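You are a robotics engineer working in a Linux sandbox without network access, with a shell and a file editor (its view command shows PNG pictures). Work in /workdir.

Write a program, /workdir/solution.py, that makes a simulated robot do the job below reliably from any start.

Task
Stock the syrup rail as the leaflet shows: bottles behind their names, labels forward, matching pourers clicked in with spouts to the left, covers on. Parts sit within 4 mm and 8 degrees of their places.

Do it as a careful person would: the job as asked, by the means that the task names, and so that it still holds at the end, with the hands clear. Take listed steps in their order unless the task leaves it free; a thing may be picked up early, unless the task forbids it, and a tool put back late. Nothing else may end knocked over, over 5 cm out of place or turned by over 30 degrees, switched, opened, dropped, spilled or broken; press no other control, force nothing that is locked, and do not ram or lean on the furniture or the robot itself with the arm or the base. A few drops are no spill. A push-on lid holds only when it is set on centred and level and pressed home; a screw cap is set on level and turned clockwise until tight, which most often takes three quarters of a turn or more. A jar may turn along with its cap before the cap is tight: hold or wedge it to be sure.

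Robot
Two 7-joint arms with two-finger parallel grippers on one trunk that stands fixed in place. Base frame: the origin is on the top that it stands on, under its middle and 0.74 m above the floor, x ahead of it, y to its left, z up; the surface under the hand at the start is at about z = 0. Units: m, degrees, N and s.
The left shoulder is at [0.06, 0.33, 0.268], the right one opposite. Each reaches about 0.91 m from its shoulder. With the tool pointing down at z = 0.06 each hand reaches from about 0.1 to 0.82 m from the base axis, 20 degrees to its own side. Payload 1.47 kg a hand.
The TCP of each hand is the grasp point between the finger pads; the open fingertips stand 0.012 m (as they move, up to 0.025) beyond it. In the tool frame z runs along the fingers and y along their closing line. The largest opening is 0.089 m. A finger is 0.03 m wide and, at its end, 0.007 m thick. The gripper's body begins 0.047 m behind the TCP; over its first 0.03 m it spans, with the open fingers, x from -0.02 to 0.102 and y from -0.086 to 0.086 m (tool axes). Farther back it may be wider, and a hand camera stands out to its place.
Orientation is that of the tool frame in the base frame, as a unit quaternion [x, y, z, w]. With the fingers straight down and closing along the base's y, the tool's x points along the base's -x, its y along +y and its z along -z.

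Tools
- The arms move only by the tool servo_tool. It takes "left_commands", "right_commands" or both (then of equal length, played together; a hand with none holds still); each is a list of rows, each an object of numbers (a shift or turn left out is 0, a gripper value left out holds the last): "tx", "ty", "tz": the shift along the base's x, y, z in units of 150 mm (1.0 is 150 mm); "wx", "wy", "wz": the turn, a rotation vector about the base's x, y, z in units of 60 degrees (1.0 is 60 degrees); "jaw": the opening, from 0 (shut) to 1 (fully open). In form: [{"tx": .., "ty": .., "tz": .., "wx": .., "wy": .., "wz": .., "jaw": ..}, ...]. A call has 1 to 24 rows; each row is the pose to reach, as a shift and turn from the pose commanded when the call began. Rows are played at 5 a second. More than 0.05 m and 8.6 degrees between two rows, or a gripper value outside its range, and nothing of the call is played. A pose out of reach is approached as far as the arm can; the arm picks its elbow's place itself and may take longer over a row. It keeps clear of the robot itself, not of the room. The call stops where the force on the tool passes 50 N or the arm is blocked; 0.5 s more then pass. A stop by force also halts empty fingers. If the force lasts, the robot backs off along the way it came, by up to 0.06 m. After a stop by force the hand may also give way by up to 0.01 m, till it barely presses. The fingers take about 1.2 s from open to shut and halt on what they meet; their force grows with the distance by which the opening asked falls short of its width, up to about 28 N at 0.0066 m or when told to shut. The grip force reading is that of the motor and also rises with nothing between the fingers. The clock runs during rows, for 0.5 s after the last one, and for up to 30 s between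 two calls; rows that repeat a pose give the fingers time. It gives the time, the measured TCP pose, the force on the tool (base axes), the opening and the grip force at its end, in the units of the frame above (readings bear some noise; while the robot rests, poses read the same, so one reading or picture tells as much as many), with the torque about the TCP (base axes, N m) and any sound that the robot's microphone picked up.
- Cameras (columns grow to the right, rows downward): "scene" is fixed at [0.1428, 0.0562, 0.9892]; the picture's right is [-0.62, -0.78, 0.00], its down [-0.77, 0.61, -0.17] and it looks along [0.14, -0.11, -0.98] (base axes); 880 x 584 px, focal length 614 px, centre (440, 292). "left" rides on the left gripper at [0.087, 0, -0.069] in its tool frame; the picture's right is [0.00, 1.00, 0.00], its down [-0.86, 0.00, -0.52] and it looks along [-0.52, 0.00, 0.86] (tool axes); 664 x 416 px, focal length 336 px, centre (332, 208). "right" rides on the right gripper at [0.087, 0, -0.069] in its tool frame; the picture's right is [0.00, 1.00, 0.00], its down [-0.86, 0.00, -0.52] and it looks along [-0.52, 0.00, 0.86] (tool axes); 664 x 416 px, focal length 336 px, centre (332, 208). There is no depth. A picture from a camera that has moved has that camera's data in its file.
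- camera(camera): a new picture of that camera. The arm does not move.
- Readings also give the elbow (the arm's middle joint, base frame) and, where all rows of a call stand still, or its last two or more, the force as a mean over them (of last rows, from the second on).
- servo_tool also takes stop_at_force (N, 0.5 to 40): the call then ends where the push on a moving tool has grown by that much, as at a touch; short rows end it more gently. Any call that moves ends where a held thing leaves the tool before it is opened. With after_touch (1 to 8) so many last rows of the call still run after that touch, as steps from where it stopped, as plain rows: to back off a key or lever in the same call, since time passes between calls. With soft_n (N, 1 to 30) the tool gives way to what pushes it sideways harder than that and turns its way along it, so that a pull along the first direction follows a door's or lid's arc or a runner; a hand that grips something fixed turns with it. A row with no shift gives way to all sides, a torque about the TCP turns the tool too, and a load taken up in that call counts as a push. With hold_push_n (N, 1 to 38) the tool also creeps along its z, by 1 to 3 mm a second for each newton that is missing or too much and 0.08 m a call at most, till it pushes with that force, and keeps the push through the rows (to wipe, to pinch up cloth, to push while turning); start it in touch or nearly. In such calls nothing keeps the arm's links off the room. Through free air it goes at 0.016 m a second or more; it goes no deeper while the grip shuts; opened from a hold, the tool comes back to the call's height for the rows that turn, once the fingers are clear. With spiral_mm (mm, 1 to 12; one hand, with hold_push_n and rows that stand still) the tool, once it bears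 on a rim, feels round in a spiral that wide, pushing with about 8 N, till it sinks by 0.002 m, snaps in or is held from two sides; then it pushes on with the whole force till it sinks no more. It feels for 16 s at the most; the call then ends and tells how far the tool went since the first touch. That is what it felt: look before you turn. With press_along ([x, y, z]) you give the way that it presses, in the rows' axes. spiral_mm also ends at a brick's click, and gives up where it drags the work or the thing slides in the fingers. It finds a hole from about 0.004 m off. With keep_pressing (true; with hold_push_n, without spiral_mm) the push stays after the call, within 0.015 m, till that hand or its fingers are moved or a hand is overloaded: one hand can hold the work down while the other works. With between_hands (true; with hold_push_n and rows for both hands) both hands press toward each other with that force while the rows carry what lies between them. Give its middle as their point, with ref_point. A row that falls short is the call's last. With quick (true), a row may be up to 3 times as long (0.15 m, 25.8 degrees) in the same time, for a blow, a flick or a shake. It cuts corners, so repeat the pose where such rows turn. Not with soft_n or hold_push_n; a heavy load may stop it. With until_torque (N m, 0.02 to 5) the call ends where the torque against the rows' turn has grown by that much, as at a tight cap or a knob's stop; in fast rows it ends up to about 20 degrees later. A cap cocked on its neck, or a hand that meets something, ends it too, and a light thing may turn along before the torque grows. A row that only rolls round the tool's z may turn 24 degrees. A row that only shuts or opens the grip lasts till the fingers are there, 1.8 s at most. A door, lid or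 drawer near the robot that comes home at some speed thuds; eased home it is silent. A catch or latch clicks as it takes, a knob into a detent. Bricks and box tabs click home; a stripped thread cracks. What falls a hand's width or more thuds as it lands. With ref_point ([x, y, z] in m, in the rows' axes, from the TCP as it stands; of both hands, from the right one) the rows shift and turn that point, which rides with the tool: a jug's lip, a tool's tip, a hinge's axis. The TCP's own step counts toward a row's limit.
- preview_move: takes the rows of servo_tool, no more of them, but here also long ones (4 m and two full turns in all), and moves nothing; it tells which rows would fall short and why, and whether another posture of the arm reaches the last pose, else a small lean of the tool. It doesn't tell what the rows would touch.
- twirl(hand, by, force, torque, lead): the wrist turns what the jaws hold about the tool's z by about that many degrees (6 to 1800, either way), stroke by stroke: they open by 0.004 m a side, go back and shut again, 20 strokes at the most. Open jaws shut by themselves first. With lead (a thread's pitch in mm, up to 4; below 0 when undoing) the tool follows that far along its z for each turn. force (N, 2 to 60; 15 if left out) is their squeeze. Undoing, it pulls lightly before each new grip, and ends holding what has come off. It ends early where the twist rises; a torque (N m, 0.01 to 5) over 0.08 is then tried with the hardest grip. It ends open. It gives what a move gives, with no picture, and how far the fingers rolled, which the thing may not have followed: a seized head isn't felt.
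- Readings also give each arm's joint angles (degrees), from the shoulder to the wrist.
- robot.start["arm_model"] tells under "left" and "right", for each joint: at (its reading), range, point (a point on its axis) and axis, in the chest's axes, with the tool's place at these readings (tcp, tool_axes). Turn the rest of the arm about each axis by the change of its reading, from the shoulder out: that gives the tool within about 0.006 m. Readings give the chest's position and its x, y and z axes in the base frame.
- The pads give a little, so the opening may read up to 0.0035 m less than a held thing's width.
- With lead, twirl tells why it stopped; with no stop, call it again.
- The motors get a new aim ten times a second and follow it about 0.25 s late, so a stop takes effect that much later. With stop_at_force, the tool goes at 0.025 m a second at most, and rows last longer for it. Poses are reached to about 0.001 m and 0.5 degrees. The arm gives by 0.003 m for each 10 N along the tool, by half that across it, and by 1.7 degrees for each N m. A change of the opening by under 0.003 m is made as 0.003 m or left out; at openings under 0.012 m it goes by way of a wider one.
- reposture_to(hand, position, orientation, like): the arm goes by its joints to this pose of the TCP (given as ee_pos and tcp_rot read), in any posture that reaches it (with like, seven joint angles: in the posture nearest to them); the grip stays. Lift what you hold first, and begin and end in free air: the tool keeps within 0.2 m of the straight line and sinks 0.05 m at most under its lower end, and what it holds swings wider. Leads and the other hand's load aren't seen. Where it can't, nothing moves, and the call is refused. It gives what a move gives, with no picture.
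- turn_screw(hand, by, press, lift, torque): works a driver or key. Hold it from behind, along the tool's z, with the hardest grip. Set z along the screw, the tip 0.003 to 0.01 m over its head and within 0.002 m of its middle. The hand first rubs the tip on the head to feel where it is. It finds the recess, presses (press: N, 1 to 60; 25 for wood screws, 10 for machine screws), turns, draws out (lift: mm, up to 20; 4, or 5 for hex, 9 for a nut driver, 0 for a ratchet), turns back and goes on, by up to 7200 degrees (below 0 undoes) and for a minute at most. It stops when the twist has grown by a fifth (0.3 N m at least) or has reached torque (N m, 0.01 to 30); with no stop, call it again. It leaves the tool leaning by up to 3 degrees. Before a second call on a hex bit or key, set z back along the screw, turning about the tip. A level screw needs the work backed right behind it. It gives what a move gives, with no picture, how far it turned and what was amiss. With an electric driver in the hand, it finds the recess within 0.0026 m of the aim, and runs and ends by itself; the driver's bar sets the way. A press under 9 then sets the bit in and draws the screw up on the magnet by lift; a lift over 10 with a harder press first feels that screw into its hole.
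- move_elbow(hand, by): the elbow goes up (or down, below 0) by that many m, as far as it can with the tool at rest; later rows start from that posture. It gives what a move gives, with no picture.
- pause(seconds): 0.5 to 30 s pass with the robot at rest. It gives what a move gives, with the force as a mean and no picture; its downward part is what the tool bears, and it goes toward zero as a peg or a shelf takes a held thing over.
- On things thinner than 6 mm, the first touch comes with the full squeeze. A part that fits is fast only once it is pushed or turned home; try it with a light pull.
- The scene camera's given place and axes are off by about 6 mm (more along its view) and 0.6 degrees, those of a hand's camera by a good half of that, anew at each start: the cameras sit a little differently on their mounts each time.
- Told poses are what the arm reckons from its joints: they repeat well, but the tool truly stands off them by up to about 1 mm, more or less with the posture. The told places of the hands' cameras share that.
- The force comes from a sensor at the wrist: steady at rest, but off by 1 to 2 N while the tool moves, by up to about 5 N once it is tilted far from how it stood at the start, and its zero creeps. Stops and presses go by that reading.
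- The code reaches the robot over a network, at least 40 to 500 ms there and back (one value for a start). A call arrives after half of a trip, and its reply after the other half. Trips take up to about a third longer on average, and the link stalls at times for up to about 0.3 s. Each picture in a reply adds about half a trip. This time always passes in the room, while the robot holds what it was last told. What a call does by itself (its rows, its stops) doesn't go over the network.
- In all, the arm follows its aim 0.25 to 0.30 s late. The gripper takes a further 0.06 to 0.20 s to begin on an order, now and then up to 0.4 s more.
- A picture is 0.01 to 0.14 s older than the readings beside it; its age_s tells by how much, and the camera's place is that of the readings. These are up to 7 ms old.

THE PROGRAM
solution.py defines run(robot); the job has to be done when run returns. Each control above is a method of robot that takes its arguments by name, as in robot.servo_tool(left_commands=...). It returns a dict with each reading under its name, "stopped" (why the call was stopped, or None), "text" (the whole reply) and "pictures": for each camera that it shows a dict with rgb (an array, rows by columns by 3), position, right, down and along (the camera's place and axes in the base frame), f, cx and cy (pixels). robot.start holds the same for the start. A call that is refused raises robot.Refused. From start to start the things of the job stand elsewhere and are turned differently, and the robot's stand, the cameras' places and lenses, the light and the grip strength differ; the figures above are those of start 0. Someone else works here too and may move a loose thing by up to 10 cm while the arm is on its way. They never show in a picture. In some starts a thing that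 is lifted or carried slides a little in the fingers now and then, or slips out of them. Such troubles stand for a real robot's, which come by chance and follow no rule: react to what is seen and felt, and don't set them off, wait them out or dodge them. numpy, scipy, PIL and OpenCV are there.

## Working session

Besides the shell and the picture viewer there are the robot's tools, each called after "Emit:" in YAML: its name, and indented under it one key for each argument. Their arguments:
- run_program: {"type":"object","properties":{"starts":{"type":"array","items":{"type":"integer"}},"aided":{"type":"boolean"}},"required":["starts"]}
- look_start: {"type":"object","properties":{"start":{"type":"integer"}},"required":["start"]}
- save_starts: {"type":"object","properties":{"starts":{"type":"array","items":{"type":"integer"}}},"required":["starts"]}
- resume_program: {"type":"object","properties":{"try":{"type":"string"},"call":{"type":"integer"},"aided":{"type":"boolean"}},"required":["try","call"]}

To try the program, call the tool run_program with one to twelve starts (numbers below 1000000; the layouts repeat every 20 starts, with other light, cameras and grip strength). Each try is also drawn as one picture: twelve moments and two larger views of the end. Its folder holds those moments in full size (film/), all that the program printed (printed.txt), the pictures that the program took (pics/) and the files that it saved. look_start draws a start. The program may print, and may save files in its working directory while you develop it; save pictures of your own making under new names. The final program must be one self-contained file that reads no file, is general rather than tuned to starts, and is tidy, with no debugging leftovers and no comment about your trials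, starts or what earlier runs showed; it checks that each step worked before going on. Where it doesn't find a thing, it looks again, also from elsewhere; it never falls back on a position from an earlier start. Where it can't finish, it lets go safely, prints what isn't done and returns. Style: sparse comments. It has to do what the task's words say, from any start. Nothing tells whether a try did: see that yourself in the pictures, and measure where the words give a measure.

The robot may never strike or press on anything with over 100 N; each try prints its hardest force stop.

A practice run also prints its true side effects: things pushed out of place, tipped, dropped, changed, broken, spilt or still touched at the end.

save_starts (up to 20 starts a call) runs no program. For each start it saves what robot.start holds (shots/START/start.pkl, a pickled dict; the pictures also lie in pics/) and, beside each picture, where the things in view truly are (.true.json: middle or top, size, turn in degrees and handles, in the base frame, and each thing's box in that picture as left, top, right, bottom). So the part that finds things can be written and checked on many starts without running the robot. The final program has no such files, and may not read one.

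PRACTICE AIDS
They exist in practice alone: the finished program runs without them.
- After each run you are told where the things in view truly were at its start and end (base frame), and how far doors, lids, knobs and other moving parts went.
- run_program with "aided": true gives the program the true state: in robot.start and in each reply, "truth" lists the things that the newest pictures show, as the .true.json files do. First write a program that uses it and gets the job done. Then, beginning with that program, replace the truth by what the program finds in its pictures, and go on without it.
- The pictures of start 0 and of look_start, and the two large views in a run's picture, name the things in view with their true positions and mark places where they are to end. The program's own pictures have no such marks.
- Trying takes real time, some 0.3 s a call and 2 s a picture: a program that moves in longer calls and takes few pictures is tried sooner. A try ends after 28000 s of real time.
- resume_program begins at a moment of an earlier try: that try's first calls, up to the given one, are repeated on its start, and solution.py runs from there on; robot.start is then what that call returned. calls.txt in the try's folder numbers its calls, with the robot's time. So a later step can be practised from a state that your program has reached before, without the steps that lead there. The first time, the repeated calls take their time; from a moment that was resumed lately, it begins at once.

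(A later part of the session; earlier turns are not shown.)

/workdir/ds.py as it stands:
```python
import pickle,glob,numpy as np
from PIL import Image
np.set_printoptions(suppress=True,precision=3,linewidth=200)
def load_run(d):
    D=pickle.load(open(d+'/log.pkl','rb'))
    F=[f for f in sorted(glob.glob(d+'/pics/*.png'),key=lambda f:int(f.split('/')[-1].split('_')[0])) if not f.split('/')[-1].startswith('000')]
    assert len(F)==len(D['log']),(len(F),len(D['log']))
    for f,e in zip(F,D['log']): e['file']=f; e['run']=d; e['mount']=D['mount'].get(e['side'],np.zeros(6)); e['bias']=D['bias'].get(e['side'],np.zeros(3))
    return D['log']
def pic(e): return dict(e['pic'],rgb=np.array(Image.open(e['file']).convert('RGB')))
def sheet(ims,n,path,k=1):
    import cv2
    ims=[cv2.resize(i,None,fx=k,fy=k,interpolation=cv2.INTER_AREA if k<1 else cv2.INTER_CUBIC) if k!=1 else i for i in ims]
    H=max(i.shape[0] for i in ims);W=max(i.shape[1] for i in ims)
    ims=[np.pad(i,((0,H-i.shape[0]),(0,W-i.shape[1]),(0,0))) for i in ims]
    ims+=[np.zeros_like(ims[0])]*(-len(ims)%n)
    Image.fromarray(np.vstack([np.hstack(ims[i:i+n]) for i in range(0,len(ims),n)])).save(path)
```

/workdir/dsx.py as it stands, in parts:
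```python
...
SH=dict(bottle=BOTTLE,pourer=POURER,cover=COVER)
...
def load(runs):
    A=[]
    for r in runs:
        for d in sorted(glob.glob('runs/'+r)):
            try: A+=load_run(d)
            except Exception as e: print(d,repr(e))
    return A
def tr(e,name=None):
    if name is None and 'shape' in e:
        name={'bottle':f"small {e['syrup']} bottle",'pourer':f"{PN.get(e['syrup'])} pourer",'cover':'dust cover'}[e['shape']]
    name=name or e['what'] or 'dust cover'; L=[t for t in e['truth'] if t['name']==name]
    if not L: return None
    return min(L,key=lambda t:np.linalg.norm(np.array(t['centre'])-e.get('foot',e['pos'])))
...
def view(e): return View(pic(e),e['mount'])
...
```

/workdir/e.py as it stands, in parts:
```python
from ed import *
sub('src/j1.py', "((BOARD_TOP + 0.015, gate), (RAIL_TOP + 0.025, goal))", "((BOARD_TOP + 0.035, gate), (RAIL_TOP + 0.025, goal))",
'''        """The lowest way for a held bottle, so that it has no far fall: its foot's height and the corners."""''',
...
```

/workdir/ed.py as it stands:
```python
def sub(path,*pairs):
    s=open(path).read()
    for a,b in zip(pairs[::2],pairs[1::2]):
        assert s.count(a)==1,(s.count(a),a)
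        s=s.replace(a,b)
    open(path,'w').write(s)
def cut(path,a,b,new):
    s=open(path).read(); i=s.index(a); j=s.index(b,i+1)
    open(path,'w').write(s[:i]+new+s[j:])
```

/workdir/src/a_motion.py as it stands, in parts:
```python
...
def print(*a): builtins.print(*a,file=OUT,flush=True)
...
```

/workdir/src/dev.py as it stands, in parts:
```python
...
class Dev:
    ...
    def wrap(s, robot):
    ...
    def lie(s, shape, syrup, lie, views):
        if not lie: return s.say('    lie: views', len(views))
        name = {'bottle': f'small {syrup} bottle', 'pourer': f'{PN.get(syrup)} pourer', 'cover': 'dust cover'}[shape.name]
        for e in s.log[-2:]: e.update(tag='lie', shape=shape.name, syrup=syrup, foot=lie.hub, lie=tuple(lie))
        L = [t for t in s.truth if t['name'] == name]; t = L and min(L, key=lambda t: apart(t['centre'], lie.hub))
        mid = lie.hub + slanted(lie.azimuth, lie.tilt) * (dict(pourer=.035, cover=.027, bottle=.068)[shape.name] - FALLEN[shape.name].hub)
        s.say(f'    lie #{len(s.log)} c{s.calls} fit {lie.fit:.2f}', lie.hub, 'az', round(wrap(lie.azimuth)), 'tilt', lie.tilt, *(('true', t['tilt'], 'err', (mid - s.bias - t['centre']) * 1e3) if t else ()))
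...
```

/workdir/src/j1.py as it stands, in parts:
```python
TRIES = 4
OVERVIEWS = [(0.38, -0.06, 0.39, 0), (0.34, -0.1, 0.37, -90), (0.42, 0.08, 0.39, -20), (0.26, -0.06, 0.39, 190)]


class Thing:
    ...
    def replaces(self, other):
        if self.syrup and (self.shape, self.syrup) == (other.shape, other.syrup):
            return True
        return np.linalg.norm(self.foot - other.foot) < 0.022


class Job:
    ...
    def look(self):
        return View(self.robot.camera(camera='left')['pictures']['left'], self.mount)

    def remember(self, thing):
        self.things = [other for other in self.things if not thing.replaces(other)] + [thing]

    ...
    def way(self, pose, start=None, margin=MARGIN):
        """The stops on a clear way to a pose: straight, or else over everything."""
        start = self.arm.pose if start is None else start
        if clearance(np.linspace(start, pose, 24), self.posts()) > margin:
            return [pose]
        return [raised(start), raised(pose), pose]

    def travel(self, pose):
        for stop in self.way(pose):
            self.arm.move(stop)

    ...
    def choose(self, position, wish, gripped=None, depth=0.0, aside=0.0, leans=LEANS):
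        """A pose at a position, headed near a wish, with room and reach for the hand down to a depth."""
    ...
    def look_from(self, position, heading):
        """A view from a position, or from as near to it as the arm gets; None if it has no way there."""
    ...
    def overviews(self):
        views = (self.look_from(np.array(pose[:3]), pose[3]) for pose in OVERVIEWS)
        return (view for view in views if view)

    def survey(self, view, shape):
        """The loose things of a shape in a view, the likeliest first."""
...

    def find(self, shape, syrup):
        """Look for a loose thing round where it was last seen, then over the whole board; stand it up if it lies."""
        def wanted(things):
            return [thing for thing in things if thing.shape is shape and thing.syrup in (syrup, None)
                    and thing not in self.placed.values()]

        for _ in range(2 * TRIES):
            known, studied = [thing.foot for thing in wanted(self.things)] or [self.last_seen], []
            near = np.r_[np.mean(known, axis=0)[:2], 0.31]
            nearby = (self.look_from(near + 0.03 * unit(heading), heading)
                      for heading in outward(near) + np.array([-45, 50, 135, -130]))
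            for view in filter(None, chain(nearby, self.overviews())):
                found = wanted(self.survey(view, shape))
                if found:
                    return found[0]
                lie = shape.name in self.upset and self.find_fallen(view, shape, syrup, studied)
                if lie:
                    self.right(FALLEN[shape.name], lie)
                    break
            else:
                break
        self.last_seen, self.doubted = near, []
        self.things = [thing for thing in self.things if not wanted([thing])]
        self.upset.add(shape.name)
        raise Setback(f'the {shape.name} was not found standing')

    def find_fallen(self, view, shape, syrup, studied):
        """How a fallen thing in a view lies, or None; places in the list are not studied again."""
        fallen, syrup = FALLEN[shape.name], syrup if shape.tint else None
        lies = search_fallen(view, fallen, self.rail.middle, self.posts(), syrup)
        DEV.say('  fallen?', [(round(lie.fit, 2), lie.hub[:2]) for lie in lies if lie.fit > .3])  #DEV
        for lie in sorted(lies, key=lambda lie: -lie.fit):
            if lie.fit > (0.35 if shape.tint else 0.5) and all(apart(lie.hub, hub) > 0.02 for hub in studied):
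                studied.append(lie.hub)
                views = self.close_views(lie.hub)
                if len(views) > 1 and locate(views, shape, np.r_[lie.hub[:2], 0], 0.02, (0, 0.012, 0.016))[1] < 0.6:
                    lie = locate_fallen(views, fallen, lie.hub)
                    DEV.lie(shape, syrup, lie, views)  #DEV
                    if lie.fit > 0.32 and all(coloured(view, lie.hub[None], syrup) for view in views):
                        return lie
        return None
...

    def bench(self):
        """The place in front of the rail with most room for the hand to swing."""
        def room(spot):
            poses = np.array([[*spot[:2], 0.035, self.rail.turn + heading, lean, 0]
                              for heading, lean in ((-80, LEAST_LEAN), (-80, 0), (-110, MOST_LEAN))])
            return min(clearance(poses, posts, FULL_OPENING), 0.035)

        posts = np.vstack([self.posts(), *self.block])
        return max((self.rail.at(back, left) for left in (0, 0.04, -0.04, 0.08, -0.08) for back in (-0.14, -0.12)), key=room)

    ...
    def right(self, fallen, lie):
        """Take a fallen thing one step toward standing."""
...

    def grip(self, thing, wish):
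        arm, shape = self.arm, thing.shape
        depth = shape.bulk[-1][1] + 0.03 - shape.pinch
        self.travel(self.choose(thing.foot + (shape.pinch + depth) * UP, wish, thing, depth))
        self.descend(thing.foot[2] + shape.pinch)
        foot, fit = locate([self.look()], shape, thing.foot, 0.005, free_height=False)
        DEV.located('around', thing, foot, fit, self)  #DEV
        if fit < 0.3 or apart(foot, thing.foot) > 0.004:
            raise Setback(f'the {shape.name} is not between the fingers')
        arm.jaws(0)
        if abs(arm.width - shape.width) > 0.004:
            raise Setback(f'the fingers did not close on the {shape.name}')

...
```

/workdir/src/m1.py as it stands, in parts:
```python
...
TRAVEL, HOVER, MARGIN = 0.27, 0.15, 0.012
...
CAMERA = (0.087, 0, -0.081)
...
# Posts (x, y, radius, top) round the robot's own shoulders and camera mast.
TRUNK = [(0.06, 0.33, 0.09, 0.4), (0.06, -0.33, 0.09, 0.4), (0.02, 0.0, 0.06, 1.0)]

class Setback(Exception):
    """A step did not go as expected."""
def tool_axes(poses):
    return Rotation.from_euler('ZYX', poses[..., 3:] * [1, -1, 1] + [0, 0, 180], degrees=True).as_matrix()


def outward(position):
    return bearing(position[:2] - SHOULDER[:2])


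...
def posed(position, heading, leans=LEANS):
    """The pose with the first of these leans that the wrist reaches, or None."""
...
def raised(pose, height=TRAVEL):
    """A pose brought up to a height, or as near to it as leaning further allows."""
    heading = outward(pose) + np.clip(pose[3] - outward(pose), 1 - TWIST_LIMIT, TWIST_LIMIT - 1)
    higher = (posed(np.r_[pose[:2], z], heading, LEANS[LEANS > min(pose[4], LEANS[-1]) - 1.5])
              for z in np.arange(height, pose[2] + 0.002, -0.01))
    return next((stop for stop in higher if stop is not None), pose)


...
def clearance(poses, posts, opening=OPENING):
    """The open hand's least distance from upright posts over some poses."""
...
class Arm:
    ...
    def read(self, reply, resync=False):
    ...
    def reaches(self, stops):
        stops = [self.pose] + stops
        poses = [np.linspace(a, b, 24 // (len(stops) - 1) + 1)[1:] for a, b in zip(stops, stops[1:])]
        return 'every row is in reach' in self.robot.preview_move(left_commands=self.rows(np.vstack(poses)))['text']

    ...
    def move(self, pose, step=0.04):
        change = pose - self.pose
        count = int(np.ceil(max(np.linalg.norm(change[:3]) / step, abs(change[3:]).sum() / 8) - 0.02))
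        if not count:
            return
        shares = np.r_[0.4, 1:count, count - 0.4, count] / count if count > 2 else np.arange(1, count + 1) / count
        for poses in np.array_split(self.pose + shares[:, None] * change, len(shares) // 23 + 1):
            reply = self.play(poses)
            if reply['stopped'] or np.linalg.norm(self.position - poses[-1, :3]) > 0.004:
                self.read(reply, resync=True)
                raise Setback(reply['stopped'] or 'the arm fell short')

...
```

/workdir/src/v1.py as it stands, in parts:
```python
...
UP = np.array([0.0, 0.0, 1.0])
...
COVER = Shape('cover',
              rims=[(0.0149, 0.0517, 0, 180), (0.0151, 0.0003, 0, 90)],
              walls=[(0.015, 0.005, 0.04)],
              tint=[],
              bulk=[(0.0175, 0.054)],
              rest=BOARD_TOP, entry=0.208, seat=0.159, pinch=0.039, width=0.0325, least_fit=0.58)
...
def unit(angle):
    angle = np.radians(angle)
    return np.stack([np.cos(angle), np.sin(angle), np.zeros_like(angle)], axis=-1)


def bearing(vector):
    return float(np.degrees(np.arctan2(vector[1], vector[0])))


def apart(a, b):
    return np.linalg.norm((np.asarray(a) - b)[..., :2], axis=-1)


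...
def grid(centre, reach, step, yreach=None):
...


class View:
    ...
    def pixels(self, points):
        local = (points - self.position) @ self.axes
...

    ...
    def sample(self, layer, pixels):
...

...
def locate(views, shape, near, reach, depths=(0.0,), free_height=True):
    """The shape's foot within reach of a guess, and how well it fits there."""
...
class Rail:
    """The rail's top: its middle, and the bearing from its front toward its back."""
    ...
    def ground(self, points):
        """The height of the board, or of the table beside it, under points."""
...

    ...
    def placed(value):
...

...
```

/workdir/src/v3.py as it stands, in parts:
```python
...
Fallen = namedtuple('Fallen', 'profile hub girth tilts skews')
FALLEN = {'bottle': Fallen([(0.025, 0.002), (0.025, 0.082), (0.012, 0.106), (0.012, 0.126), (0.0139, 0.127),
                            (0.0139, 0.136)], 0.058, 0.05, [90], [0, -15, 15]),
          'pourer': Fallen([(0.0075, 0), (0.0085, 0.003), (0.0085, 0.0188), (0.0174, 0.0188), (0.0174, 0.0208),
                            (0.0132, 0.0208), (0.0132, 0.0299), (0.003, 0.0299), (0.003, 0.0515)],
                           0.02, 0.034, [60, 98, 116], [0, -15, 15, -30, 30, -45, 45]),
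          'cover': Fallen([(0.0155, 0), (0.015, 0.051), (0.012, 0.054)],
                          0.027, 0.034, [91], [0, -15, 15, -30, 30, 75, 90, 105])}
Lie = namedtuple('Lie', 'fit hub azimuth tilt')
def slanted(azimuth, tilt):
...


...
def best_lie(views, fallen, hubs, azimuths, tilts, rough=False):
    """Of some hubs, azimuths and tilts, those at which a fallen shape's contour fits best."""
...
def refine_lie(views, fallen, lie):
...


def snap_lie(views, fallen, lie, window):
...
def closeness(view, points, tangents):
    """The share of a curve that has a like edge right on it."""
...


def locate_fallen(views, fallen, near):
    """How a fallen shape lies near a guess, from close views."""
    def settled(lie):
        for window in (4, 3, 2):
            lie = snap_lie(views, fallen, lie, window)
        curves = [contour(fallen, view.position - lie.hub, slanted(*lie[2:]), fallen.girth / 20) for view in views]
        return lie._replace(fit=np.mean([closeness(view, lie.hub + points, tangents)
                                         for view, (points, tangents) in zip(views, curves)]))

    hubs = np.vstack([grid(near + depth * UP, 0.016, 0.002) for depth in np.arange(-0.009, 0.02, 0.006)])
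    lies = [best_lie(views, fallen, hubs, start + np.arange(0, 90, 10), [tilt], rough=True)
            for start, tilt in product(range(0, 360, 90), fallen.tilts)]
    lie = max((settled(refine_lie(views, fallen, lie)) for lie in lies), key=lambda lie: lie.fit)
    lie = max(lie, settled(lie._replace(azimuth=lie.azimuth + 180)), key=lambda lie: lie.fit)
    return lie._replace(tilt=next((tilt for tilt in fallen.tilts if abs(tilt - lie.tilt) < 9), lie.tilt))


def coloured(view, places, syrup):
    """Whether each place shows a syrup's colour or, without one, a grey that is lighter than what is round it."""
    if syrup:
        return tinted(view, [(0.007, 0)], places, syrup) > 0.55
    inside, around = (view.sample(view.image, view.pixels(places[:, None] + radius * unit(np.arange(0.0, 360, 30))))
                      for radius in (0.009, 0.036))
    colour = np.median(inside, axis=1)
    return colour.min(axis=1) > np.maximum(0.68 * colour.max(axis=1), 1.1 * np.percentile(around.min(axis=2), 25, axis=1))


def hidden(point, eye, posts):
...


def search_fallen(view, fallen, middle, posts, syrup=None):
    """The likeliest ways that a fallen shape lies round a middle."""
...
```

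```bash
cd /workdir && cat > t.py <<'E'
from dsx import *
import pickle
from multiprocessing import Pool
P,C=pickle.load(open('covp.pkl','rb'))
wrong={0,2,5,18,21,22,27,28,31,34,35,37,40,41}
keep=[0,1,8,9,10,11,12,18,19]+list(range(20,43))
D=[]
for k in keep:
    a,b=P[k]; l=Lie(*a['lie'])
    if k in wrong: l=l._replace(azimuth=l.azimuth+180)
    D.append(([view(a),view(b)],l,np.array(tr(b)['centre'])+b['bias']))
_contour=contour
MOUTH=[True]
def contour(fallen,sight,axis,spacing):
    p,t=_contour(fallen,sight,axis,spacing)
    if MOUTH[0]:
        across=np.cross(axis,sight); across/=np.linalg.norm(across); facing=np.cross(across,axis)
        r=fallen.profile[0][0]-.0003
        a=np.linspace(-1.3,1.3,int(2.6*r/spacing))[:,None]+(np.pi if axis@(sight+fallen.hub*axis)>0 else 0)
        p=np.vstack([p,-fallen.hub*axis+r*(np.cos(a)*facing+np.sin(a)*across)]); t=np.vstack([t,np.cos(a)*across-np.sin(a)*facing])
    return p,t
def settled(views,fallen,lie):
    for window in (4,3,2): lie=snap_lie(views,fallen,lie,window)
    curves=[contour(fallen,view.position-lie.hub,slanted(*lie[2:]),fallen.girth/20) for view in views]
    return lie._replace(fit=np.mean([closeness(view,lie.hub+p,t) for view,(p,t) in zip(views,curves)]))
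def test(a):
    prof,m=a; MOUTH[0]=m
    f=FALLEN['cover']._replace(profile=prof)
    R=[]
    for vs,l,c in D:
        l=l._replace(hub=c+[0,0,.001])
        g=settled(vs,f,l); b=settled(vs,f,l._replace(azimuth=l.azimuth+180)); R.append((g.fit,b.fit,(g.hub-c)[2]*1e3))
    R=np.array(R); d=R[:,0]-R[:,1]
    return prof,m,R.mean(0).round(3),np.sort(d)[:5].round(2),d.mean().round(3)
profs=[[(r0,0),(r1,h1),(r2,.054)] for r0,r1,h1,r2 in [(.0155,.015,.051,.012),(.017,.016,.05,.012),(.017,.016,.051,.0135),(.0172,.016,.05,.0135),(.0168,.0158,.05,.013),(.017,.0162,.0515,.014)]]
with Pool(2) as p:
    for r in p.imap(test,[(q,m) for q in profs for m in (False,True)]): print(r)
E
OMP_NUM_THREADS=1 python3 t.py
```

```text
([(0.0155, 0), (0.015, 0.051), (0.012, 0.054)], False, array([0.508, 0.433, 2.193]), array([-0.13, -0.06, -0.05, -0.04, -0.03]), np.float64(0.075))
([(0.0155, 0), (0.015, 0.051), (0.012, 0.054)], True, array([0.463, 0.39 , 2.193]), array([-0.16, -0.08, -0.08, -0.07, -0.05]), np.float64(0.072))
([(0.017, 0), (0.016, 0.05), (0.012, 0.054)], False, array([0.634, 0.396, 1.141]), array([0.03, 0.12, 0.14, 0.16, 0.18]), np.float64(0.238))
([(0.017, 0), (0.016, 0.05), (0.012, 0.054)], True, array([0.576, 0.36 , 1.141]), array([0.03, 0.12, 0.13, 0.14, 0.15]), np.float64(0.216))
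([(0.017, 0), (0.016, 0.051), (0.0135, 0.054)], False, array([0.577, 0.422, 0.576]), array([0.02, 0.03, 0.04, 0.04, 0.04]), np.float64(0.156))
([(0.017, 0), (0.016, 0.051), (0.0135, 0.054)], True, array([0.53 , 0.38 , 0.576]), array([-0.01,  0.04,  0.05,  0.05,  0.06]), np.float64(0.15))
([(0.0172, 0), (0.016, 0.05), (0.0135, 0.054)], False, array([0.589, 0.406, 0.572]), array([0.  , 0.02, 0.04, 0.08, 0.1 ]), np.float64(0.183))
([(0.0172, 0), (0.016, 0.05), (0.0135, 0.054)], True, array([0.535, 0.366, 0.572]), array([0.03, 0.03, 0.06, 0.07, 0.09]), np.float64(0.169))
([(0.0168, 0), (0.0158, 0.05), (0.013, 0.054)], False, array([0.612, 0.426, 1.436]), array([0.02, 0.03, 0.1 , 0.11, 0.12]), np.float64(0.186))
([(0.0168, 0), (0.0158, 0.05), (0.013, 0.054)], True, array([0.565, 0.384, 1.436]), array([0.02, 0.06, 0.1 , 0.1 , 0.12]), np.float64(0.181))
([(0.017, 0), (0.0162, 0.0515), (0.014, 0.054)], False, array([0.549, 0.434, 0.296]), array([-0.04,  0.01,  0.01,  0.02,  0.05]), np.float64(0.115))
([(0.017, 0), (0.0162, 0.0515), (0.014, 0.054)], True, array([0.505, 0.388, 0.296]), array([-0.01, -0.  , -0.  ,  0.01,  0.03]), np.float64(0.117))
```

```bash
cd /workdir && python3 - <<'E'
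s=open('t.py').read()
i=s.index('profs=')
s=s[:i]+'''profs=[[(r0,0),(r1,h1),(r2,h2)] for r0,r1,h1,r2,h2 in [(.017,.016,.05,.011,.054),(.017,.016,.049,.011,.054),(.017,.0157,.05,.012,.054),(.017,.0157,.05,.011,.054),(.0172,.0159,.0495,.012,.054),(.0172,.0159,.0495,.012,.0535),(.017,.016,.05,.010,.054),(.0174,.016,.05,.012,.054),(.017,.016,.05,.012,.0533),(.017,.016,.05,.012,.0547)]]+[[(.017,0),(.016,.048),(.0145,.0515),(.01,.054)]]
with Pool(2) as p:
    for r in p.imap(test,[(q,False) for q in profs]): print(r)
'''
open('t.py','w').write(s)
E
OMP_NUM_THREADS=1 python3 t.py
```

```text
([(0.017, 0), (0.016, 0.05), (0.011, 0.054)], False, array([0.651, 0.393, 1.281]), array([0.05, 0.08, 0.14, 0.16, 0.19]), np.float64(0.258))
([(0.017, 0), (0.016, 0.049), (0.011, 0.054)], False, array([0.652, 0.387, 1.045]), array([0.03, 0.11, 0.14, 0.15, 0.17]), np.float64(0.265))
([(0.017, 0), (0.0157, 0.05), (0.012, 0.054)], False, array([0.633, 0.392, 1.339]), array([0.  , 0.07, 0.1 , 0.17, 0.18]), np.float64(0.241))
([(0.017, 0), (0.0157, 0.05), (0.011, 0.054)], False, array([0.662, 0.387, 1.343]), array([0.06, 0.09, 0.1 , 0.18, 0.19]), np.float64(0.275))
([(0.0172, 0), (0.0159, 0.0495), (0.012, 0.054)], False, array([0.636, 0.386, 0.944]), array([0.05, 0.14, 0.16, 0.18, 0.18]), np.float64(0.25))
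([(0.0172, 0), (0.0159, 0.0495), (0.012, 0.0535)], False, array([0.648, 0.382, 0.955]), array([0.03, 0.05, 0.17, 0.17, 0.2 ]), np.float64(0.266))
([(0.017, 0), (0.016, 0.05), (0.01, 0.054)], False, array([0.662, 0.402, 1.436]), array([0.03, 0.07, 0.12, 0.17, 0.17]), np.float64(0.26))
([(0.0174, 0), (0.016, 0.05), (0.012, 0.054)], False, array([0.613, 0.379, 0.568]), array([0.03, 0.09, 0.1 , 0.12, 0.17]), np.float64(0.234))
([(0.017, 0), (0.016, 0.05), (0.012, 0.0533)], False, array([0.658, 0.403, 1.247]), array([0.02, 0.08, 0.1 , 0.15, 0.19]), np.float64(0.255))
([(0.017, 0), (0.016, 0.05), (0.012, 0.0547)], False, array([0.615, 0.394, 1.1  ]), array([0.07, 0.08, 0.11, 0.14, 0.15]), np.float64(0.221))
([(0.017, 0), (0.016, 0.048), (0.0145, 0.0515), (0.01, 0.054)], False, array([0.653, 0.382, 1.242]), array([0.03, 0.05, 0.05, 0.17, 0.17]), np.float64(0.271))
```

```bash
cd /workdir && python3 - <<'E'
from ed import *
sub('src/v3.py',"Fallen([(0.0155, 0), (0.015, 0.051), (0.012, 0.054)],","Fallen([(0.017, 0), (0.0158, 0.0495), (0.011, 0.054)],")
E
cat > t.py <<'E'
from dsx import *
import pickle
from multiprocessing import Pool
P,C=pickle.load(open('covp.pkl','rb'))
wrong={0,2,5,18,21,22,27,28,31,34,35,37,40,41}
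A=load(['028*','029*','030*','031*'])
E=[e for e in A if e['tag']=='lie' and e['shape']=='cover']
N=[(a,b) for a,b in zip(E[::2],E[1::2]) if not(tr(b) and 85<tr(b)['tilt']<95 and apart(tr(b)['centre'],b['foot'])<.01)]
def test(k):
    a,b=P[k]; l=Lie(*a['lie'])
    if k in wrong: l=l._replace(azimuth=l.azimuth+180)
    t=time.time(); g=locate_fallen([view(a),view(b)],FALLEN['cover'],l.hub+[.004,-.004,0])
    return k,round(g.fit,2),round(wrap(g.azimuth-l.azimuth)),round(g.tilt),((g.hub-tr(b)['centre']-b['bias'])*1e3).round(1),round(time.time()-t,1)
def neg(k):
    a,b=N[k]; l=Lie(*a['lie'])
    g=locate_fallen([view(a),view(b)],FALLEN['cover'],l.hub); t=tr(b)
    return a['run'],round(l.fit,2),round(g.fit,2),g.hub.round(3),t and (t['tilt'],round(float(apart(t['centre'],g.hub)),3))
with Pool(2) as p:
    for r in p.imap(test,range(len(P))): print(r)
    for r in p.imap(neg,range(len(N))): print(r)
E
OMP_NUM_THREADS=1 python3 t.py
```

```text
(0, np.float64(0.56), 2, 91, array([ 0.1, -1.2,  0.7]), 1.7)
(1, np.float64(0.65), 1, 91, array([-0.6, -1.9,  1.4]), 1.3)
(2, np.float64(0.61), 3, 91, array([-0.6, -1.3,  0.9]), 1.5)
(3, np.float64(0.62), 1, 91, array([-0.4, -1.5,  1.1]), 1.7)
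(4, np.float64(0.6), 2, 91, array([-0.2, -1.4,  0.7]), 1.4)
(5, np.float64(0.6), 3, 91, array([-0.7, -1.7,  1.5]), 1.3)
(6, np.float64(0.63), 1, 91, array([-0.7, -1.7,  1.4]), 1.5)
(7, np.float64(0.62), 1, 91, array([-0.4, -1.1,  0.6]), 1.3)
(8, np.float64(0.7), 1, 91, array([ 0.3, -1.1,  1. ]), 1.7)
(9, np.float64(0.48), 4, 91, array([ 1.3, -2. ,  5. ]), 1.4)
(10, np.float64(0.65), 2, 91, array([ 0.4, -1.9,  1.9]), 1.9)
(11, np.float64(0.69), -1, 91, array([ 0.2, -2.2,  1.8]), 1.7)
(12, np.float64(0.73), 2, 91, array([ 0.3, -1.6,  2.1]), 1.9)
(13, np.float64(0.72), -1, 91, array([ 0.7, -2.2,  2.4]), 2.0)
(14, np.float64(0.74), 3, 91, array([ 0. , -2.6,  2.1]), 1.8)
(15, np.float64(0.72), 1, 91, array([ 1.2, -2.1,  2.2]), 1.6)
(16, np.float64(0.74), 3, 91, array([ 0.4, -1.8,  2.1]), 1.8)
(17, np.float64(0.69), -2, 91, array([ 1.3, -2.3,  2.2]), 1.8)
(18, np.float64(0.65), -4, 91, array([ 0.3,  0. , -1.3]), 1.7)
(19, np.float64(0.74), -1, 91, array([-0.4, -0.4,  2.1]), 1.8)
(20, np.float64(0.69), 0, 91, array([-0.1, -0.4,  1.8]), 1.7)
(21, np.float64(0.76), -2, 91, array([-0.2, -0.4,  1. ]), 1.9)
(22, np.float64(0.47), 0, 91, array([0.3, 0.4, 0.1]), 1.7)
(23, np.float64(0.68), 2, 91, array([0.4, 0.2, 1.4]), 1.8)
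(24, np.float64(0.74), 1, 91, array([-0.1,  0.1,  0.5]), 1.7)
(25, np.float64(0.78), 1, 91, array([ 0.6, -0.3,  1.5]), 1.9)
(26, np.float64(0.66), 4, 91, array([-0.5, -0.3,  0.7]), 1.8)
(27, np.float64(0.57), 2, 91, array([-1.2,  2.3, -1. ]), 1.8)
(28, np.float64(0.56), -3, 91, array([-0.6,  0.8,  0.6]), 1.7)
(29, np.float64(0.73), 2, 91, array([-0.6,  0.3,  0.7]), 1.8)
(30, np.float64(0.68), 1, 91, array([0.1, 0.6, 1.7]), 1.7)
(31, np.float64(0.7), -1, 91, array([-0.3, -0.1,  1.1]), 1.7)
(32, np.float64(0.54), 4, 91, array([-1.5, -1.4, -0.6]), 1.8)
(33, np.float64(0.58), 1, 91, array([ 0.8, -0.2,  0.5]), 1.7)
(34, np.float64(0.77), -1, 91, array([-0.1,  0.1,  1.3]), 1.8)
(35, np.float64(0.71), 3, 91, array([ 0.1, -0.4,  2.8]), 1.9)
(36, np.float64(0.63), 1, 91, array([-0.2,  0.3,  2.3]), 1.8)
(37, np.float64(0.69), -3, 91, array([-0.3, -0.8,  3. ]), 1.7)
(38, np.float64(0.59), -1, 91, array([ 0.7,  1.5, -0.3]), 1.7)
(39, np.float64(0.59), -1, 91, array([0.4, 0.4, 1.7]), 1.7)
(40, np.float64(0.63), 1, 91, array([-0.6,  1. ,  1.2]), 1.8)
(41, np.float64(0.73), 1, 91, array([0.4, 1. , 2.3]), 1.7)
(42, np.float64(0.67), 3, 91, array([-0.9, -0.9,  1.2]), 1.7)
('runs/029_start243', np.float64(0.32), np.float64(0.34), array([0.211, 0.421, 0.   ]), (0, 0.445))
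('runs/029_start243', np.float64(0.32), np.float64(0.34), array([0.211, 0.425, 0.042]), (0, 0.448))
('runs/029_start243', np.float64(0.33), np.float64(0.36), array([0.216, 0.428, 0.023]), (0, 0.45))
('runs/029_start244', np.float64(0.31), np.float64(0.31), array([0.189, 0.373, 0.021]), (0, 0.428))
('runs/029_start244', np.float64(0.29), np.float64(0.32), array([0.194, 0.407, 0.046]), (0, 0.455))
('runs/029_start244', np.float64(0.22), np.float64(0.27), array([0.256, 0.221, 0.029]), (0, 0.263))
('runs/029_start244', np.float64(0.29), np.float64(0.31), array([0.323, 0.302, 0.008]), (0, 0.311))
('runs/029_start244', np.float64(0.18), np.float64(0.28), array([0.212, 0.255, 0.043]), (0, 0.316))
('runs/029_start244', np.float64(0.34), np.float64(0.3), array([0.329, 0.379, 0.007]), (0, 0.385))
('runs/029_start244', np.float64(0.21), np.float64(0.25), array([0.214, 0.256, 0.044]), (0, 0.315))
('runs/029_start244', np.float64(0.35), np.float64(0.29), array([0.326, 0.378, 0.009]), (0, 0.384))
('runs/029_start244', np.float64(0.19), np.float64(0.2), array([0.25 , 0.248, 0.027]), (0, 0.288))
('runs/029_start244', np.float64(0.22), np.float64(0.27), array([0.285, 0.374, 0.034]), (0, 0.39))
('runs/029_start244', np.float64(0.22), np.float64(0.26), array([0.213, 0.255, 0.043]), (0, 0.315))
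('runs/029_start244', np.float64(0.34), np.float64(0.33), array([0.326, 0.379, 0.008]), (0, 0.385))
('runs/029_start244', np.float64(0.23), np.float64(0.28), array([ 0.237,  0.249, -0.004]), (0, 0.297))
('runs/029_start244', np.float64(0.16), np.float64(0.16), array([0.328, 0.344, 0.022]), (0, 0.35))
('runs/029_start244', np.float64(0.22), np.float64(0.24), array([ 0.225,  0.25 , -0.003]), (0, 0.304))
('runs/029_start244', np.float64(0.22), np.float64(0.28), array([0.279, 0.377, 0.026]), (0, 0.395))
('runs/029_start244', np.float64(0.22), np.float64(0.25), array([ 0.251,  0.248, -0.001]), (0, 0.289))
('runs/029_start244', np.float64(0.19), np.float64(0.22), array([0.225, 0.396, 0.068]), (0, 0.432))
('runs/029_start244', np.float64(0.24), np.float64(0.3), array([ 0.324,  0.343, -0.011]), (0, 0.351))
('runs/029_start244', np.float64(0.23), np.float64(0.2), array([ 0.237,  0.249, -0.001]), (0, 0.296))
('runs/029_start244', np.float64(0.3), np.float64(0.32), array([0.282, 0.391, 0.047]), (0, 0.407))
('runs/029_start244', np.float64(0.25), np.float64(0.27), array([0.253, 0.248, 0.   ]), (0, 0.287))
('runs/029_start244', np.float64(0.28), np.float64(0.31), array([0.283, 0.391, 0.046]), (0, 0.408))
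('runs/029_start245', np.float64(0.28), np.float64(0.23), array([0.183, 0.377, 0.026]), (0, 0.414))
('runs/031_start247', np.float64(0.32), np.float64(0.33), array([0.379, 0.136, 0.032]), (0, 0.139))
('runs/031_start247', np.float64(0.37), np.float64(0.27), array([0.159, 0.125, 0.039]), (0, 0.23))
('runs/031_start248', np.float64(0.37), np.float64(0.31), array([0.164, 0.13 , 0.029]), (91, 0.233))
('runs/031_start248', np.float64(0.34), np.float64(0.33), array([0.164, 0.13 , 0.03 ]), (91, 0.233))
('runs/031_start248', np.float64(0.34), np.float64(0.34), array([0.164, 0.13 , 0.029]), (91, 0.233))
('runs/031_start248', np.float64(0.36), np.float64(0.32), array([0.164, 0.13 , 0.03 ]), (91, 0.233))
('runs/031_start248', np.float64(0.34), np.float64(0.32), array([0.164, 0.13 , 0.029]), (91, 0.233))
('runs/031_start248', np.float64(0.36), np.float64(0.32), array([0.164, 0.136, 0.03 ]), (91, 0.239))
('runs/031_start248', np.float64(0.37), np.float64(0.31), array([0.164, 0.136, 0.03 ]), (91, 0.239))
```

```bash
cd /workdir && python3 - <<'E'
from ed import *
cut('src/v3.py','def locate_fallen','def coloured','''def settle_lie(views, fallen, lie):
    """A lie brought onto the edges that some views show, with the share of its contour that is right on them."""
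    for window in (4, 3, 2):
        lie = snap_lie(views, fallen, lie, window)
    curves = [contour(fallen, view.position - lie.hub, slanted(*lie[2:]), fallen.girth / 20) for view in views]
    return lie._replace(fit=np.mean([closeness(view, lie.hub + points, tangents)
                                     for view, (points, tangents) in zip(views, curves)]))


def locate_fallen(views, fallen, near):
    """How a fallen shape lies near a guess, from close views."""
    hubs = np.vstack([grid(near + depth * UP, 0.016, 0.002) for depth in np.arange(-0.009, 0.02, 0.006)])
    lies = [best_lie(views, fallen, hubs, start + np.arange(0, 90, 10), [tilt], rough=True)
            for start, tilt in product(range(0, 360, 90), fallen.tilts)]
    lie = max((settle_lie(views, fallen, refine_lie(views, fallen, lie)) for lie in lies), key=lambda lie: lie.fit)
    lie = max(lie, settle_lie(views, fallen, lie._replace(azimuth=lie.azimuth + 180)), key=lambda lie: lie.fit)
    return lie._replace(tilt=next((tilt for tilt in fallen.tilts if abs(tilt - lie.tilt) < 9), lie.tilt))


''')
E
cat ed.py; cat > t.py <<'E'
from dsx import *
from multiprocessing import Pool
A=load(['031*','029*','027_start20*'])
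U=[e for e in A if e['tag']=='observe' and e['shape']=='cover' and e['foot'][2]<.05]
P=[(a,b) for a,b in zip(U,U[1:]) if a['run']==b['run'] and tr(a) and tr(b) and apart(tr(a)['centre'],tr(b)['centre'])<.002 and abs(a['pose'][3]-b['pose'][3])>25 and tr(a)['tilt']==tr(b)['tilt']]
I=[p for p in P if tr(p[0])['tilt']>170]; S=[p for p in P if tr(p[0])['tilt']<5]
print(len(I),len(S))
def test(p):
    a,b=p; vs=[view(a),view(b)]; f=FALLEN['cover']; c=tr(b)['centre']+b['bias']
    near=b['foot']*[1,1,0]+[0,0,.029]
    hubs=np.vstack([grid(near+d*UP,.016,.002) for d in np.arange(-.009,.02,.006)])
    o=[]
    for tilt in (0,180):
        l=settle_lie(vs,f,refine_lie(vs,f,best_lie(vs,f,hubs,[0],[tilt],True))); o+=[round(float(l.fit),2),round(l.tilt),((l.hub-c)*1e3).round(0)]
    return a['run'][5:],tr(a)['tilt'],round(locate(vs,COVER,np.r_[near[:2],0],.02,(0,.012,.016))[1],2),o,round(float(locate_fallen(vs,f,near).fit),2)
with Pool(2) as p:
    for r in p.imap(test,I[::3]+S[::4]): print(r)
E
OMP_NUM_THREADS=1 python3 t.py
```

```text
def sub(path,*pairs):
    s=open(path).read()
    for a,b in zip(pairs[::2],pairs[1::2]):
        assert s.count(a)==1,(s.count(a),a)
        s=s.replace(a,b)
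    open(path,'w').write(s)
def cut(path,a,b,new):
    s=open(path).read(); i=s.index(a); j=s.index(b,i+1)
    open(path,'w').write(s[:i]+new+s[j:])
12 33
('031_start241', 180, 0.79, [0.54, -1, array([-1.,  0.,  6.]), 0.67, 182, array([-1., -0.,  0.])], 0.32)
('031_start246', 180, 0.79, [0.43, 3, array([ 1., -1.,  8.]), 0.6, 178, array([1., 1., 1.])], 0.23)
('031_start246', 180, 0.77, [0.45, 2, array([ 0., -0.,  8.]), 0.6, 182, array([0., 1., 1.])], 0.23)
('031_start249', 180, 0.67, [0.62, -2, array([1., 1., 7.]), 0.58, 181, array([0., 0., 2.])], 0.26)
('031_start241', 0, 0.85, [0.51, 3, array([-0.,  1.,  0.]), 0.46, 178, array([-0.,  2., -5.])], 0.25)
('031_start246', 0, 0.9, [0.56, 2, array([-0.,  1.,  0.]), 0.42, 178, array([ 0.,  1., -5.])], 0.23)
('031_start246', 0, 0.9, [0.53, -3, array([1., 1., 1.]), 0.47, 182, array([ 1.,  1., -5.])], 0.26)
('031_start247', 0, 0.77, [0.46, 4, array([-0.,  1.,  2.]), 0.39, 183, array([-0.,  1., -8.])], 0.32)
('031_start248', 0, 0.79, [0.47, 5, array([-1., -0.,  2.]), 0.39, 181, array([-0., -0., -6.])], 0.27)
('029_start243', 0, 0.84, [0.59, 2, array([ 1.,  1., -2.]), 0.54, 179, array([ 1.,  1., -7.])], 0.27)
('029_start244', 0, 0.89, [0.49, 3, array([ 0.,  1., -0.]), 0.48, 179, array([ 0.,  2., -8.])], 0.3)
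('029_start245', 0, 0.78, [0.45, -2, array([ 2.,  1., -2.]), 0.47, 180, array([ 2.,  1., -9.])], 0.22)
('029_start245', 0, 0.77, [0.45, 5, array([1., 0., 1.]), 0.42, 179, array([ 2.,  1., -7.])], 0.28)
```

```bash
cd /workdir && cat > t.py <<'E'
from dsx import *
from multiprocessing import Pool
A=load(['031*','029*','027*'])
U=[e for e in A if e['tag']=='observe' and e['shape']=='cover' and e['foot'][2]<.05]
P=[(a,b) for a,b in zip(U,U[1:]) if a['run']==b['run'] and tr(a) and tr(b) and apart(tr(a)['centre'],tr(b)['centre'])<.002 and abs(a['pose'][3]-b['pose'][3])>25 and tr(a)['tilt']==tr(b)['tilt']]
I=[p for p in P if tr(p[0])['tilt']>170]; S=[p for p in P if tr(p[0])['tilt']<5]
def test(p):
    a,b=p; vs=[view(a),view(b)]; near=b['foot']
    foot,fit=locate(vs,COVER,np.r_[near[:2],0],.02,(0,.006,.012,.018))
    o=[]
    for v in vs:
        br=lambda r,h,A:np.median(v.sample(v.image,v.pixels(foot+h*UP+r*unit(A))).mean(-1))
        f=bearing(v.position-foot); A=np.arange(0,360,15.)
        o.append(round(float(br(.009,.05,f+180+np.arange(-60,61,10.))/br(.0155,.025,f+np.arange(-40,41,10.))),2))
    return tr(a)['tilt'],round(fit,2),round((foot[2]-tr(b)['foot_top_z'][0])*1e3,1),o
with Pool(2) as p:
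    R=p.map(test,I+S)
for r in R[:len(I)]: print(r)
z=np.array([r[2] for r in R[len(I):]]); print(len(z),np.percentile(z,[0,5,50,95,100])); print(np.percentile([np.mean(r[3]) for r in R[len(I):]],[0,5,50,95,100]))
E
OMP_NUM_THREADS=1 python3 t.py
```

```text
(180, 0.79, np.float64(7.4), [0.97, 0.97])
(180, 0.78, np.float64(7.1), [0.98, 0.93])
(180, 0.76, np.float64(7.3), [0.95, 0.99])
(180, 0.78, np.float64(7.2), [0.99, 0.94])
(180, 0.79, np.float64(7.0), [0.94, 0.99])
(180, 0.78, np.float64(7.2), [0.99, 0.94])
(180, 0.78, np.float64(7.3), [0.94, 0.99])
(180, 0.8, np.float64(6.2), [0.94, 0.99])
(180, 0.68, np.float64(6.9), [0.65, 0.82])
(180, 0.65, np.float64(6.2), [0.83, 1.0])
(180, 0.65, np.float64(6.0), [0.99, 0.83])
(180, 0.63, np.float64(5.7), [0.83, 1.0])
74 [-1.1 -0.4  0.5  1.9  2.9]
[1.25  1.498 1.643 1.79  1.805]
```

```bash
cd /workdir && cp -r src src_bak3 && python3 - <<'E'
from ed import *
sub('src/m1.py',
"""            if reply['stopped'] or np.linalg.norm(self.position - poses[-1, :3]) > 0.004:
""","""            short = np.linalg.norm(self.position - poses[-1, :3]) > 0.004 or abs(self.pose - poses[-1]).max() > 3
            if reply['stopped'] or short:
""",
"TRUNK = [(0.06, 0.33, 0.09, 0.4), (0.06, -0.33, 0.09, 0.4), (0.02, 0.0, 0.06, 1.0)]",
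"TRUNK = [(0.06, 0.33, 0.08, 0.4), (0.06, -0.33, 0.08, 0.4), (0.02, 0.0, 0.055, 1.0)]")
cut('src/j1.py','    def find(self, shape, syrup):','    def bench(self):','''    def find(self, shape, syrup):
        """Look for a loose thing round where it was last seen, then over the whole board; stand it up if it lies."""
        def wanted(things):
            return [thing for thing in things if thing.shape is shape and thing.syrup in (syrup, None)
                    and thing not in self.placed.values()]

        upset, syrup = shape.name in self.upset, syrup if shape.tint else None
        for _ in range(2 * TRIES):
            known, studied = [thing.foot for thing in wanted(self.things)] or [self.last_seen], []
            near = np.r_[np.mean(known, axis=0)[:2], 0.31]
            nearby = (self.look_from(near + 0.03 * unit(heading), heading)
                      for heading in outward(near) + np.array([-45, 50, 135, -130]))
            for view in filter(None, chain(nearby, self.overviews())):
                found = wanted(self.survey(view, shape))
                if found and not (upset and (shape is COVER or self.crowded(found[0]))):
                    return found[0]
                suspects = chain((thing.foot + 0.02 * UP for thing in found), self.suspects(view, shape, syrup))
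                lie = upset and next(filter(None, (self.study(hub, shape, syrup, studied) for hub in suspects)), None)
                if lie:
                    thing = Thing(shape, syrup, lie.hub - FALLEN[shape.name].hub * UP)
                    self.things = [other for other in self.things if not (wanted([other]) and thing.replaces(other))]
                    if lie.tilt == 0 and not self.crowded(thing):
                        self.remember(thing)
                        return thing
                    self.right(FALLEN[shape.name], lie)
                    break
            else:
                break
        self.last_seen, self.doubted = near, []
        self.things = [thing for thing in self.things if not wanted([thing])]
        self.upset.add(shape.name)
        raise Setback(f'the {shape.name} was not found standing')

    def crowded(self, thing):
        """Whether the hand can't take a standing thing from above."""
        with suppress(Setback):
            self.approach(thing, outward(thing.foot))
            return False
        return True

    def suspects(self, view, shape, syrup):
        """Places in a view where a fallen thing may lie, the likeliest first."""
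        lies = search_fallen(view, FALLEN[shape.name], self.rail.middle, self.posts(), syrup)
        DEV.say('  fallen?', [(round(lie.fit, 2), lie.hub[:2]) for lie in lies if lie.fit > .3])  #DEV
        yield from (lie.hub for lie in sorted(lies, key=lambda lie: -lie.fit) if lie.fit > (0.35 if syrup else 0.5))

    def study(self, hub, shape, syrup, studied):
        """How a thing stands or lies near a place that was not studied yet; None if it is not there."""
        if any(apart(hub, other) < 0.02 for other in studied):
            return None
        studied.append(hub)
        fallen, views = FALLEN[shape.name], self.close_views(hub)
        DEV.say('    views', len(views), hub) if len(views) < 2 else 0  #DEV
        if len(views) < 2:
            return None
        foot, fit = locate(views, shape, np.r_[hub[:2], 0], 0.02, (0, 0.006, 0.012, 0.018))
        # Upside down, a cover shows much the same outline, but seems to float.
        floating = foot[2] - self.rail.ground(foot)
        if fit < 0.58:
            lie = locate_fallen(views, fallen, hub)
        elif shape is COVER and floating > 0.0043:
            lie = Lie(fit, foot + (fallen.hub - floating) * UP, 0, 180)
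        else:
            lie = Lie(fit, foot + fallen.hub * UP, 0, 0)
        DEV.lie(shape, syrup, lie, views)  #DEV
        if lie.fit > (0.33 if syrup else 0.41) and all(coloured(view, lie.hub[None], syrup) for view in views):
            return lie
        return None

    def close_views(self, hub):
        """Two views of a place near the ground, with nothing in the way."""
        posts, views = self.posts(), []
        others = posts[apart(posts[:, :2], hub) > 0.015] + [0, 0, 0.008, 0.008]
        headings = sorted(outward(hub) + np.arange(-150, 151, 25), key=lambda heading: abs(heading - self.arm.pose[3]))
        for (height, aside), heading in product(CLOSE_VIEWS, headings):
            pose = posed(np.r_[hub[:2], height] + aside * unit(heading), heading)
            if len(views) < 2 and pose is not None and clearance(np.linspace(pose, raised(pose), 5), posts) > MARGIN:
                eye = pose[:3] + tool_axes(pose) @ CAMERA
                if (all(apart(eye, view.position) > 0.1 for view in views)
                        and not hidden(hub, eye, others) and self.arm.reaches(self.way(pose))):
                    self.travel(pose)
                    views.append(self.look())
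        return views

''')
sub('src/j1.py',"(0.26, -0.06, 0.39, 190)]\n","""(0.26, -0.06, 0.39, 190)]
CLOSE_VIEWS = [(0.11, 0), (0.11, 0.04), (0.17, 0), (0.17, 0.05), (0.17, 0.1), (0.24, 0), (0.24, 0.07), (0.24, 0.14)]
""",
"""    def grip(self, thing, wish):
        arm, shape = self.arm, thing.shape
        depth = shape.bulk[-1][1] + 0.03 - shape.pinch
        self.travel(self.choose(thing.foot + (shape.pinch + depth) * UP, wish, thing, depth))
""","""    def approach(self, thing, wish):
        above = thing.shape.bulk[-1][1] + 0.03
        return self.choose(thing.foot + above * UP, wish, thing, above - thing.shape.pinch)

    def grip(self, thing, wish):
        arm, shape = self.arm, thing.shape
        self.travel(self.approach(thing, wish))
""")
E
cat > plan.py <<'E'
import pickle,glob,sys
from dsx import *
class DEV:
    say=staticmethod(lambda *a:0)
exec(open('src/j1.py').read())
def mk(path):
    job=Job.__new__(Job); D=pickle.load(open(path,'rb')); S=SH
    job.rail=Rail(*D['rail']); job.held=None; job.blocked=[]; job.block=D.get('block',[])
    job.things=[Thing(S[a],b,c) for a,b,c in D['things']]
    job.placed={k:Thing(S[a],b,c) for k,(a,b,c) in D['placed'].items()}; job.things+=list(job.placed.values())
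    return job
E
cat > t.py <<'E'
from plan import *
for r in ('031_start241','031_start246','031_start247','031_start248','031_start249','027_start200','027_start201','027_start202'):
  for st in ('pourer_honey','cover_honey','cover_violet'):
    try: j=mk(f'runs/{r}/state_{st}.pkl')
    except Exception as e: continue
    print(r,st,j.rail.middle[:2].round(3),round(j.rail.turn),[(t.shape.name[0],*((t.foot-j.rail.middle)[:2]*100).round().astype(int).tolist()) for t in j.things if t not in j.placed.values()],(j.bench()-j.rail.middle).round(2)[:2])
E
python3 t.py
```

```text
031_start241 pourer_honey [ 0.4   -0.055] 0 [('c', -8, -20), ('c', -1, -20), ('c', -10, -27), ('c', -2, -26), ('p', -8, 24), ('p', 3, 24), ('p', -14, 24)] [-0.14 -0.04]
031_start241 cover_honey [ 0.4   -0.055] 0 [('c', -8, -20), ('c', -1, -20), ('c', -10, -27), ('c', -2, -26)] [-0.14 -0.04]
031_start241 cover_violet [ 0.4   -0.055] 0 [] [-0.14 -0.04]
031_start246 pourer_honey [ 0.349 -0.105] 0 [('c', -1, -20), ('c', -8, -20), ('c', -9, -26), ('c', -2, -26), ('p', -8, 23), ('p', 3, 24), ('p', -14, 23)] [-0.14 -0.04]
031_start246 cover_honey [ 0.349 -0.105] 0 [('c', -1, -20), ('c', -8, -20), ('c', -9, -26), ('c', -2, -26)] [-0.14 -0.04]
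031_start246 cover_violet [ 0.349 -0.105] 0 [] [-0.14 -0.04]
031_start247 pourer_honey [ 0.35  -0.105] 0 [('c', -1, -20), ('c', -8, -20), ('c', -8, -27), ('c', -2, -26), ('p', -8, 23), ('p', 3, 24), ('p', -14, 23)] [-0.14 -0.04]
031_start247 cover_honey [ 0.35  -0.105] 0 [('c', -1, -20), ('c', -8, -20), ('c', -8, -27), ('c', -2, -26)] [-0.14 -0.04]
031_start247 cover_violet [ 0.35  -0.105] 0 [('c', -8, -27)] [-0.14 -0.04]
031_start248 pourer_honey [ 0.35  -0.105] 0 [('c', 1, -20), ('c', -8, -20), ('c', -9, -26), ('c', -2, -26), ('p', -8, 23), ('p', 3, 24), ('p', -14, 23)] [-0.14 -0.04]
031_start248 cover_honey [ 0.35  -0.105] 0 [('c', 1, -20), ('c', -8, -20), ('c', -9, -26), ('c', -2, -26)] [-0.14 -0.04]
031_start248 cover_violet [ 0.35  -0.105] 0 [] [-0.14 -0.04]
031_start249 pourer_honey [ 0.35  -0.104] 0 [('c', -1, -20), ('c', -8, -20), ('c', -9, -26), ('c', -2, -26), ('p', -8, 24), ('p', 3, 24), ('p', -14, 23)] [-0.14 -0.04]
031_start249 cover_honey [ 0.35  -0.104] 0 [('c', -1, -20), ('c', -8, -20), ('c', -9, -26), ('c', -2, -26)] [-0.14 -0.04]
031_start249 cover_violet [ 0.35  -0.104] 0 [] [-0.14 -0.04]
```

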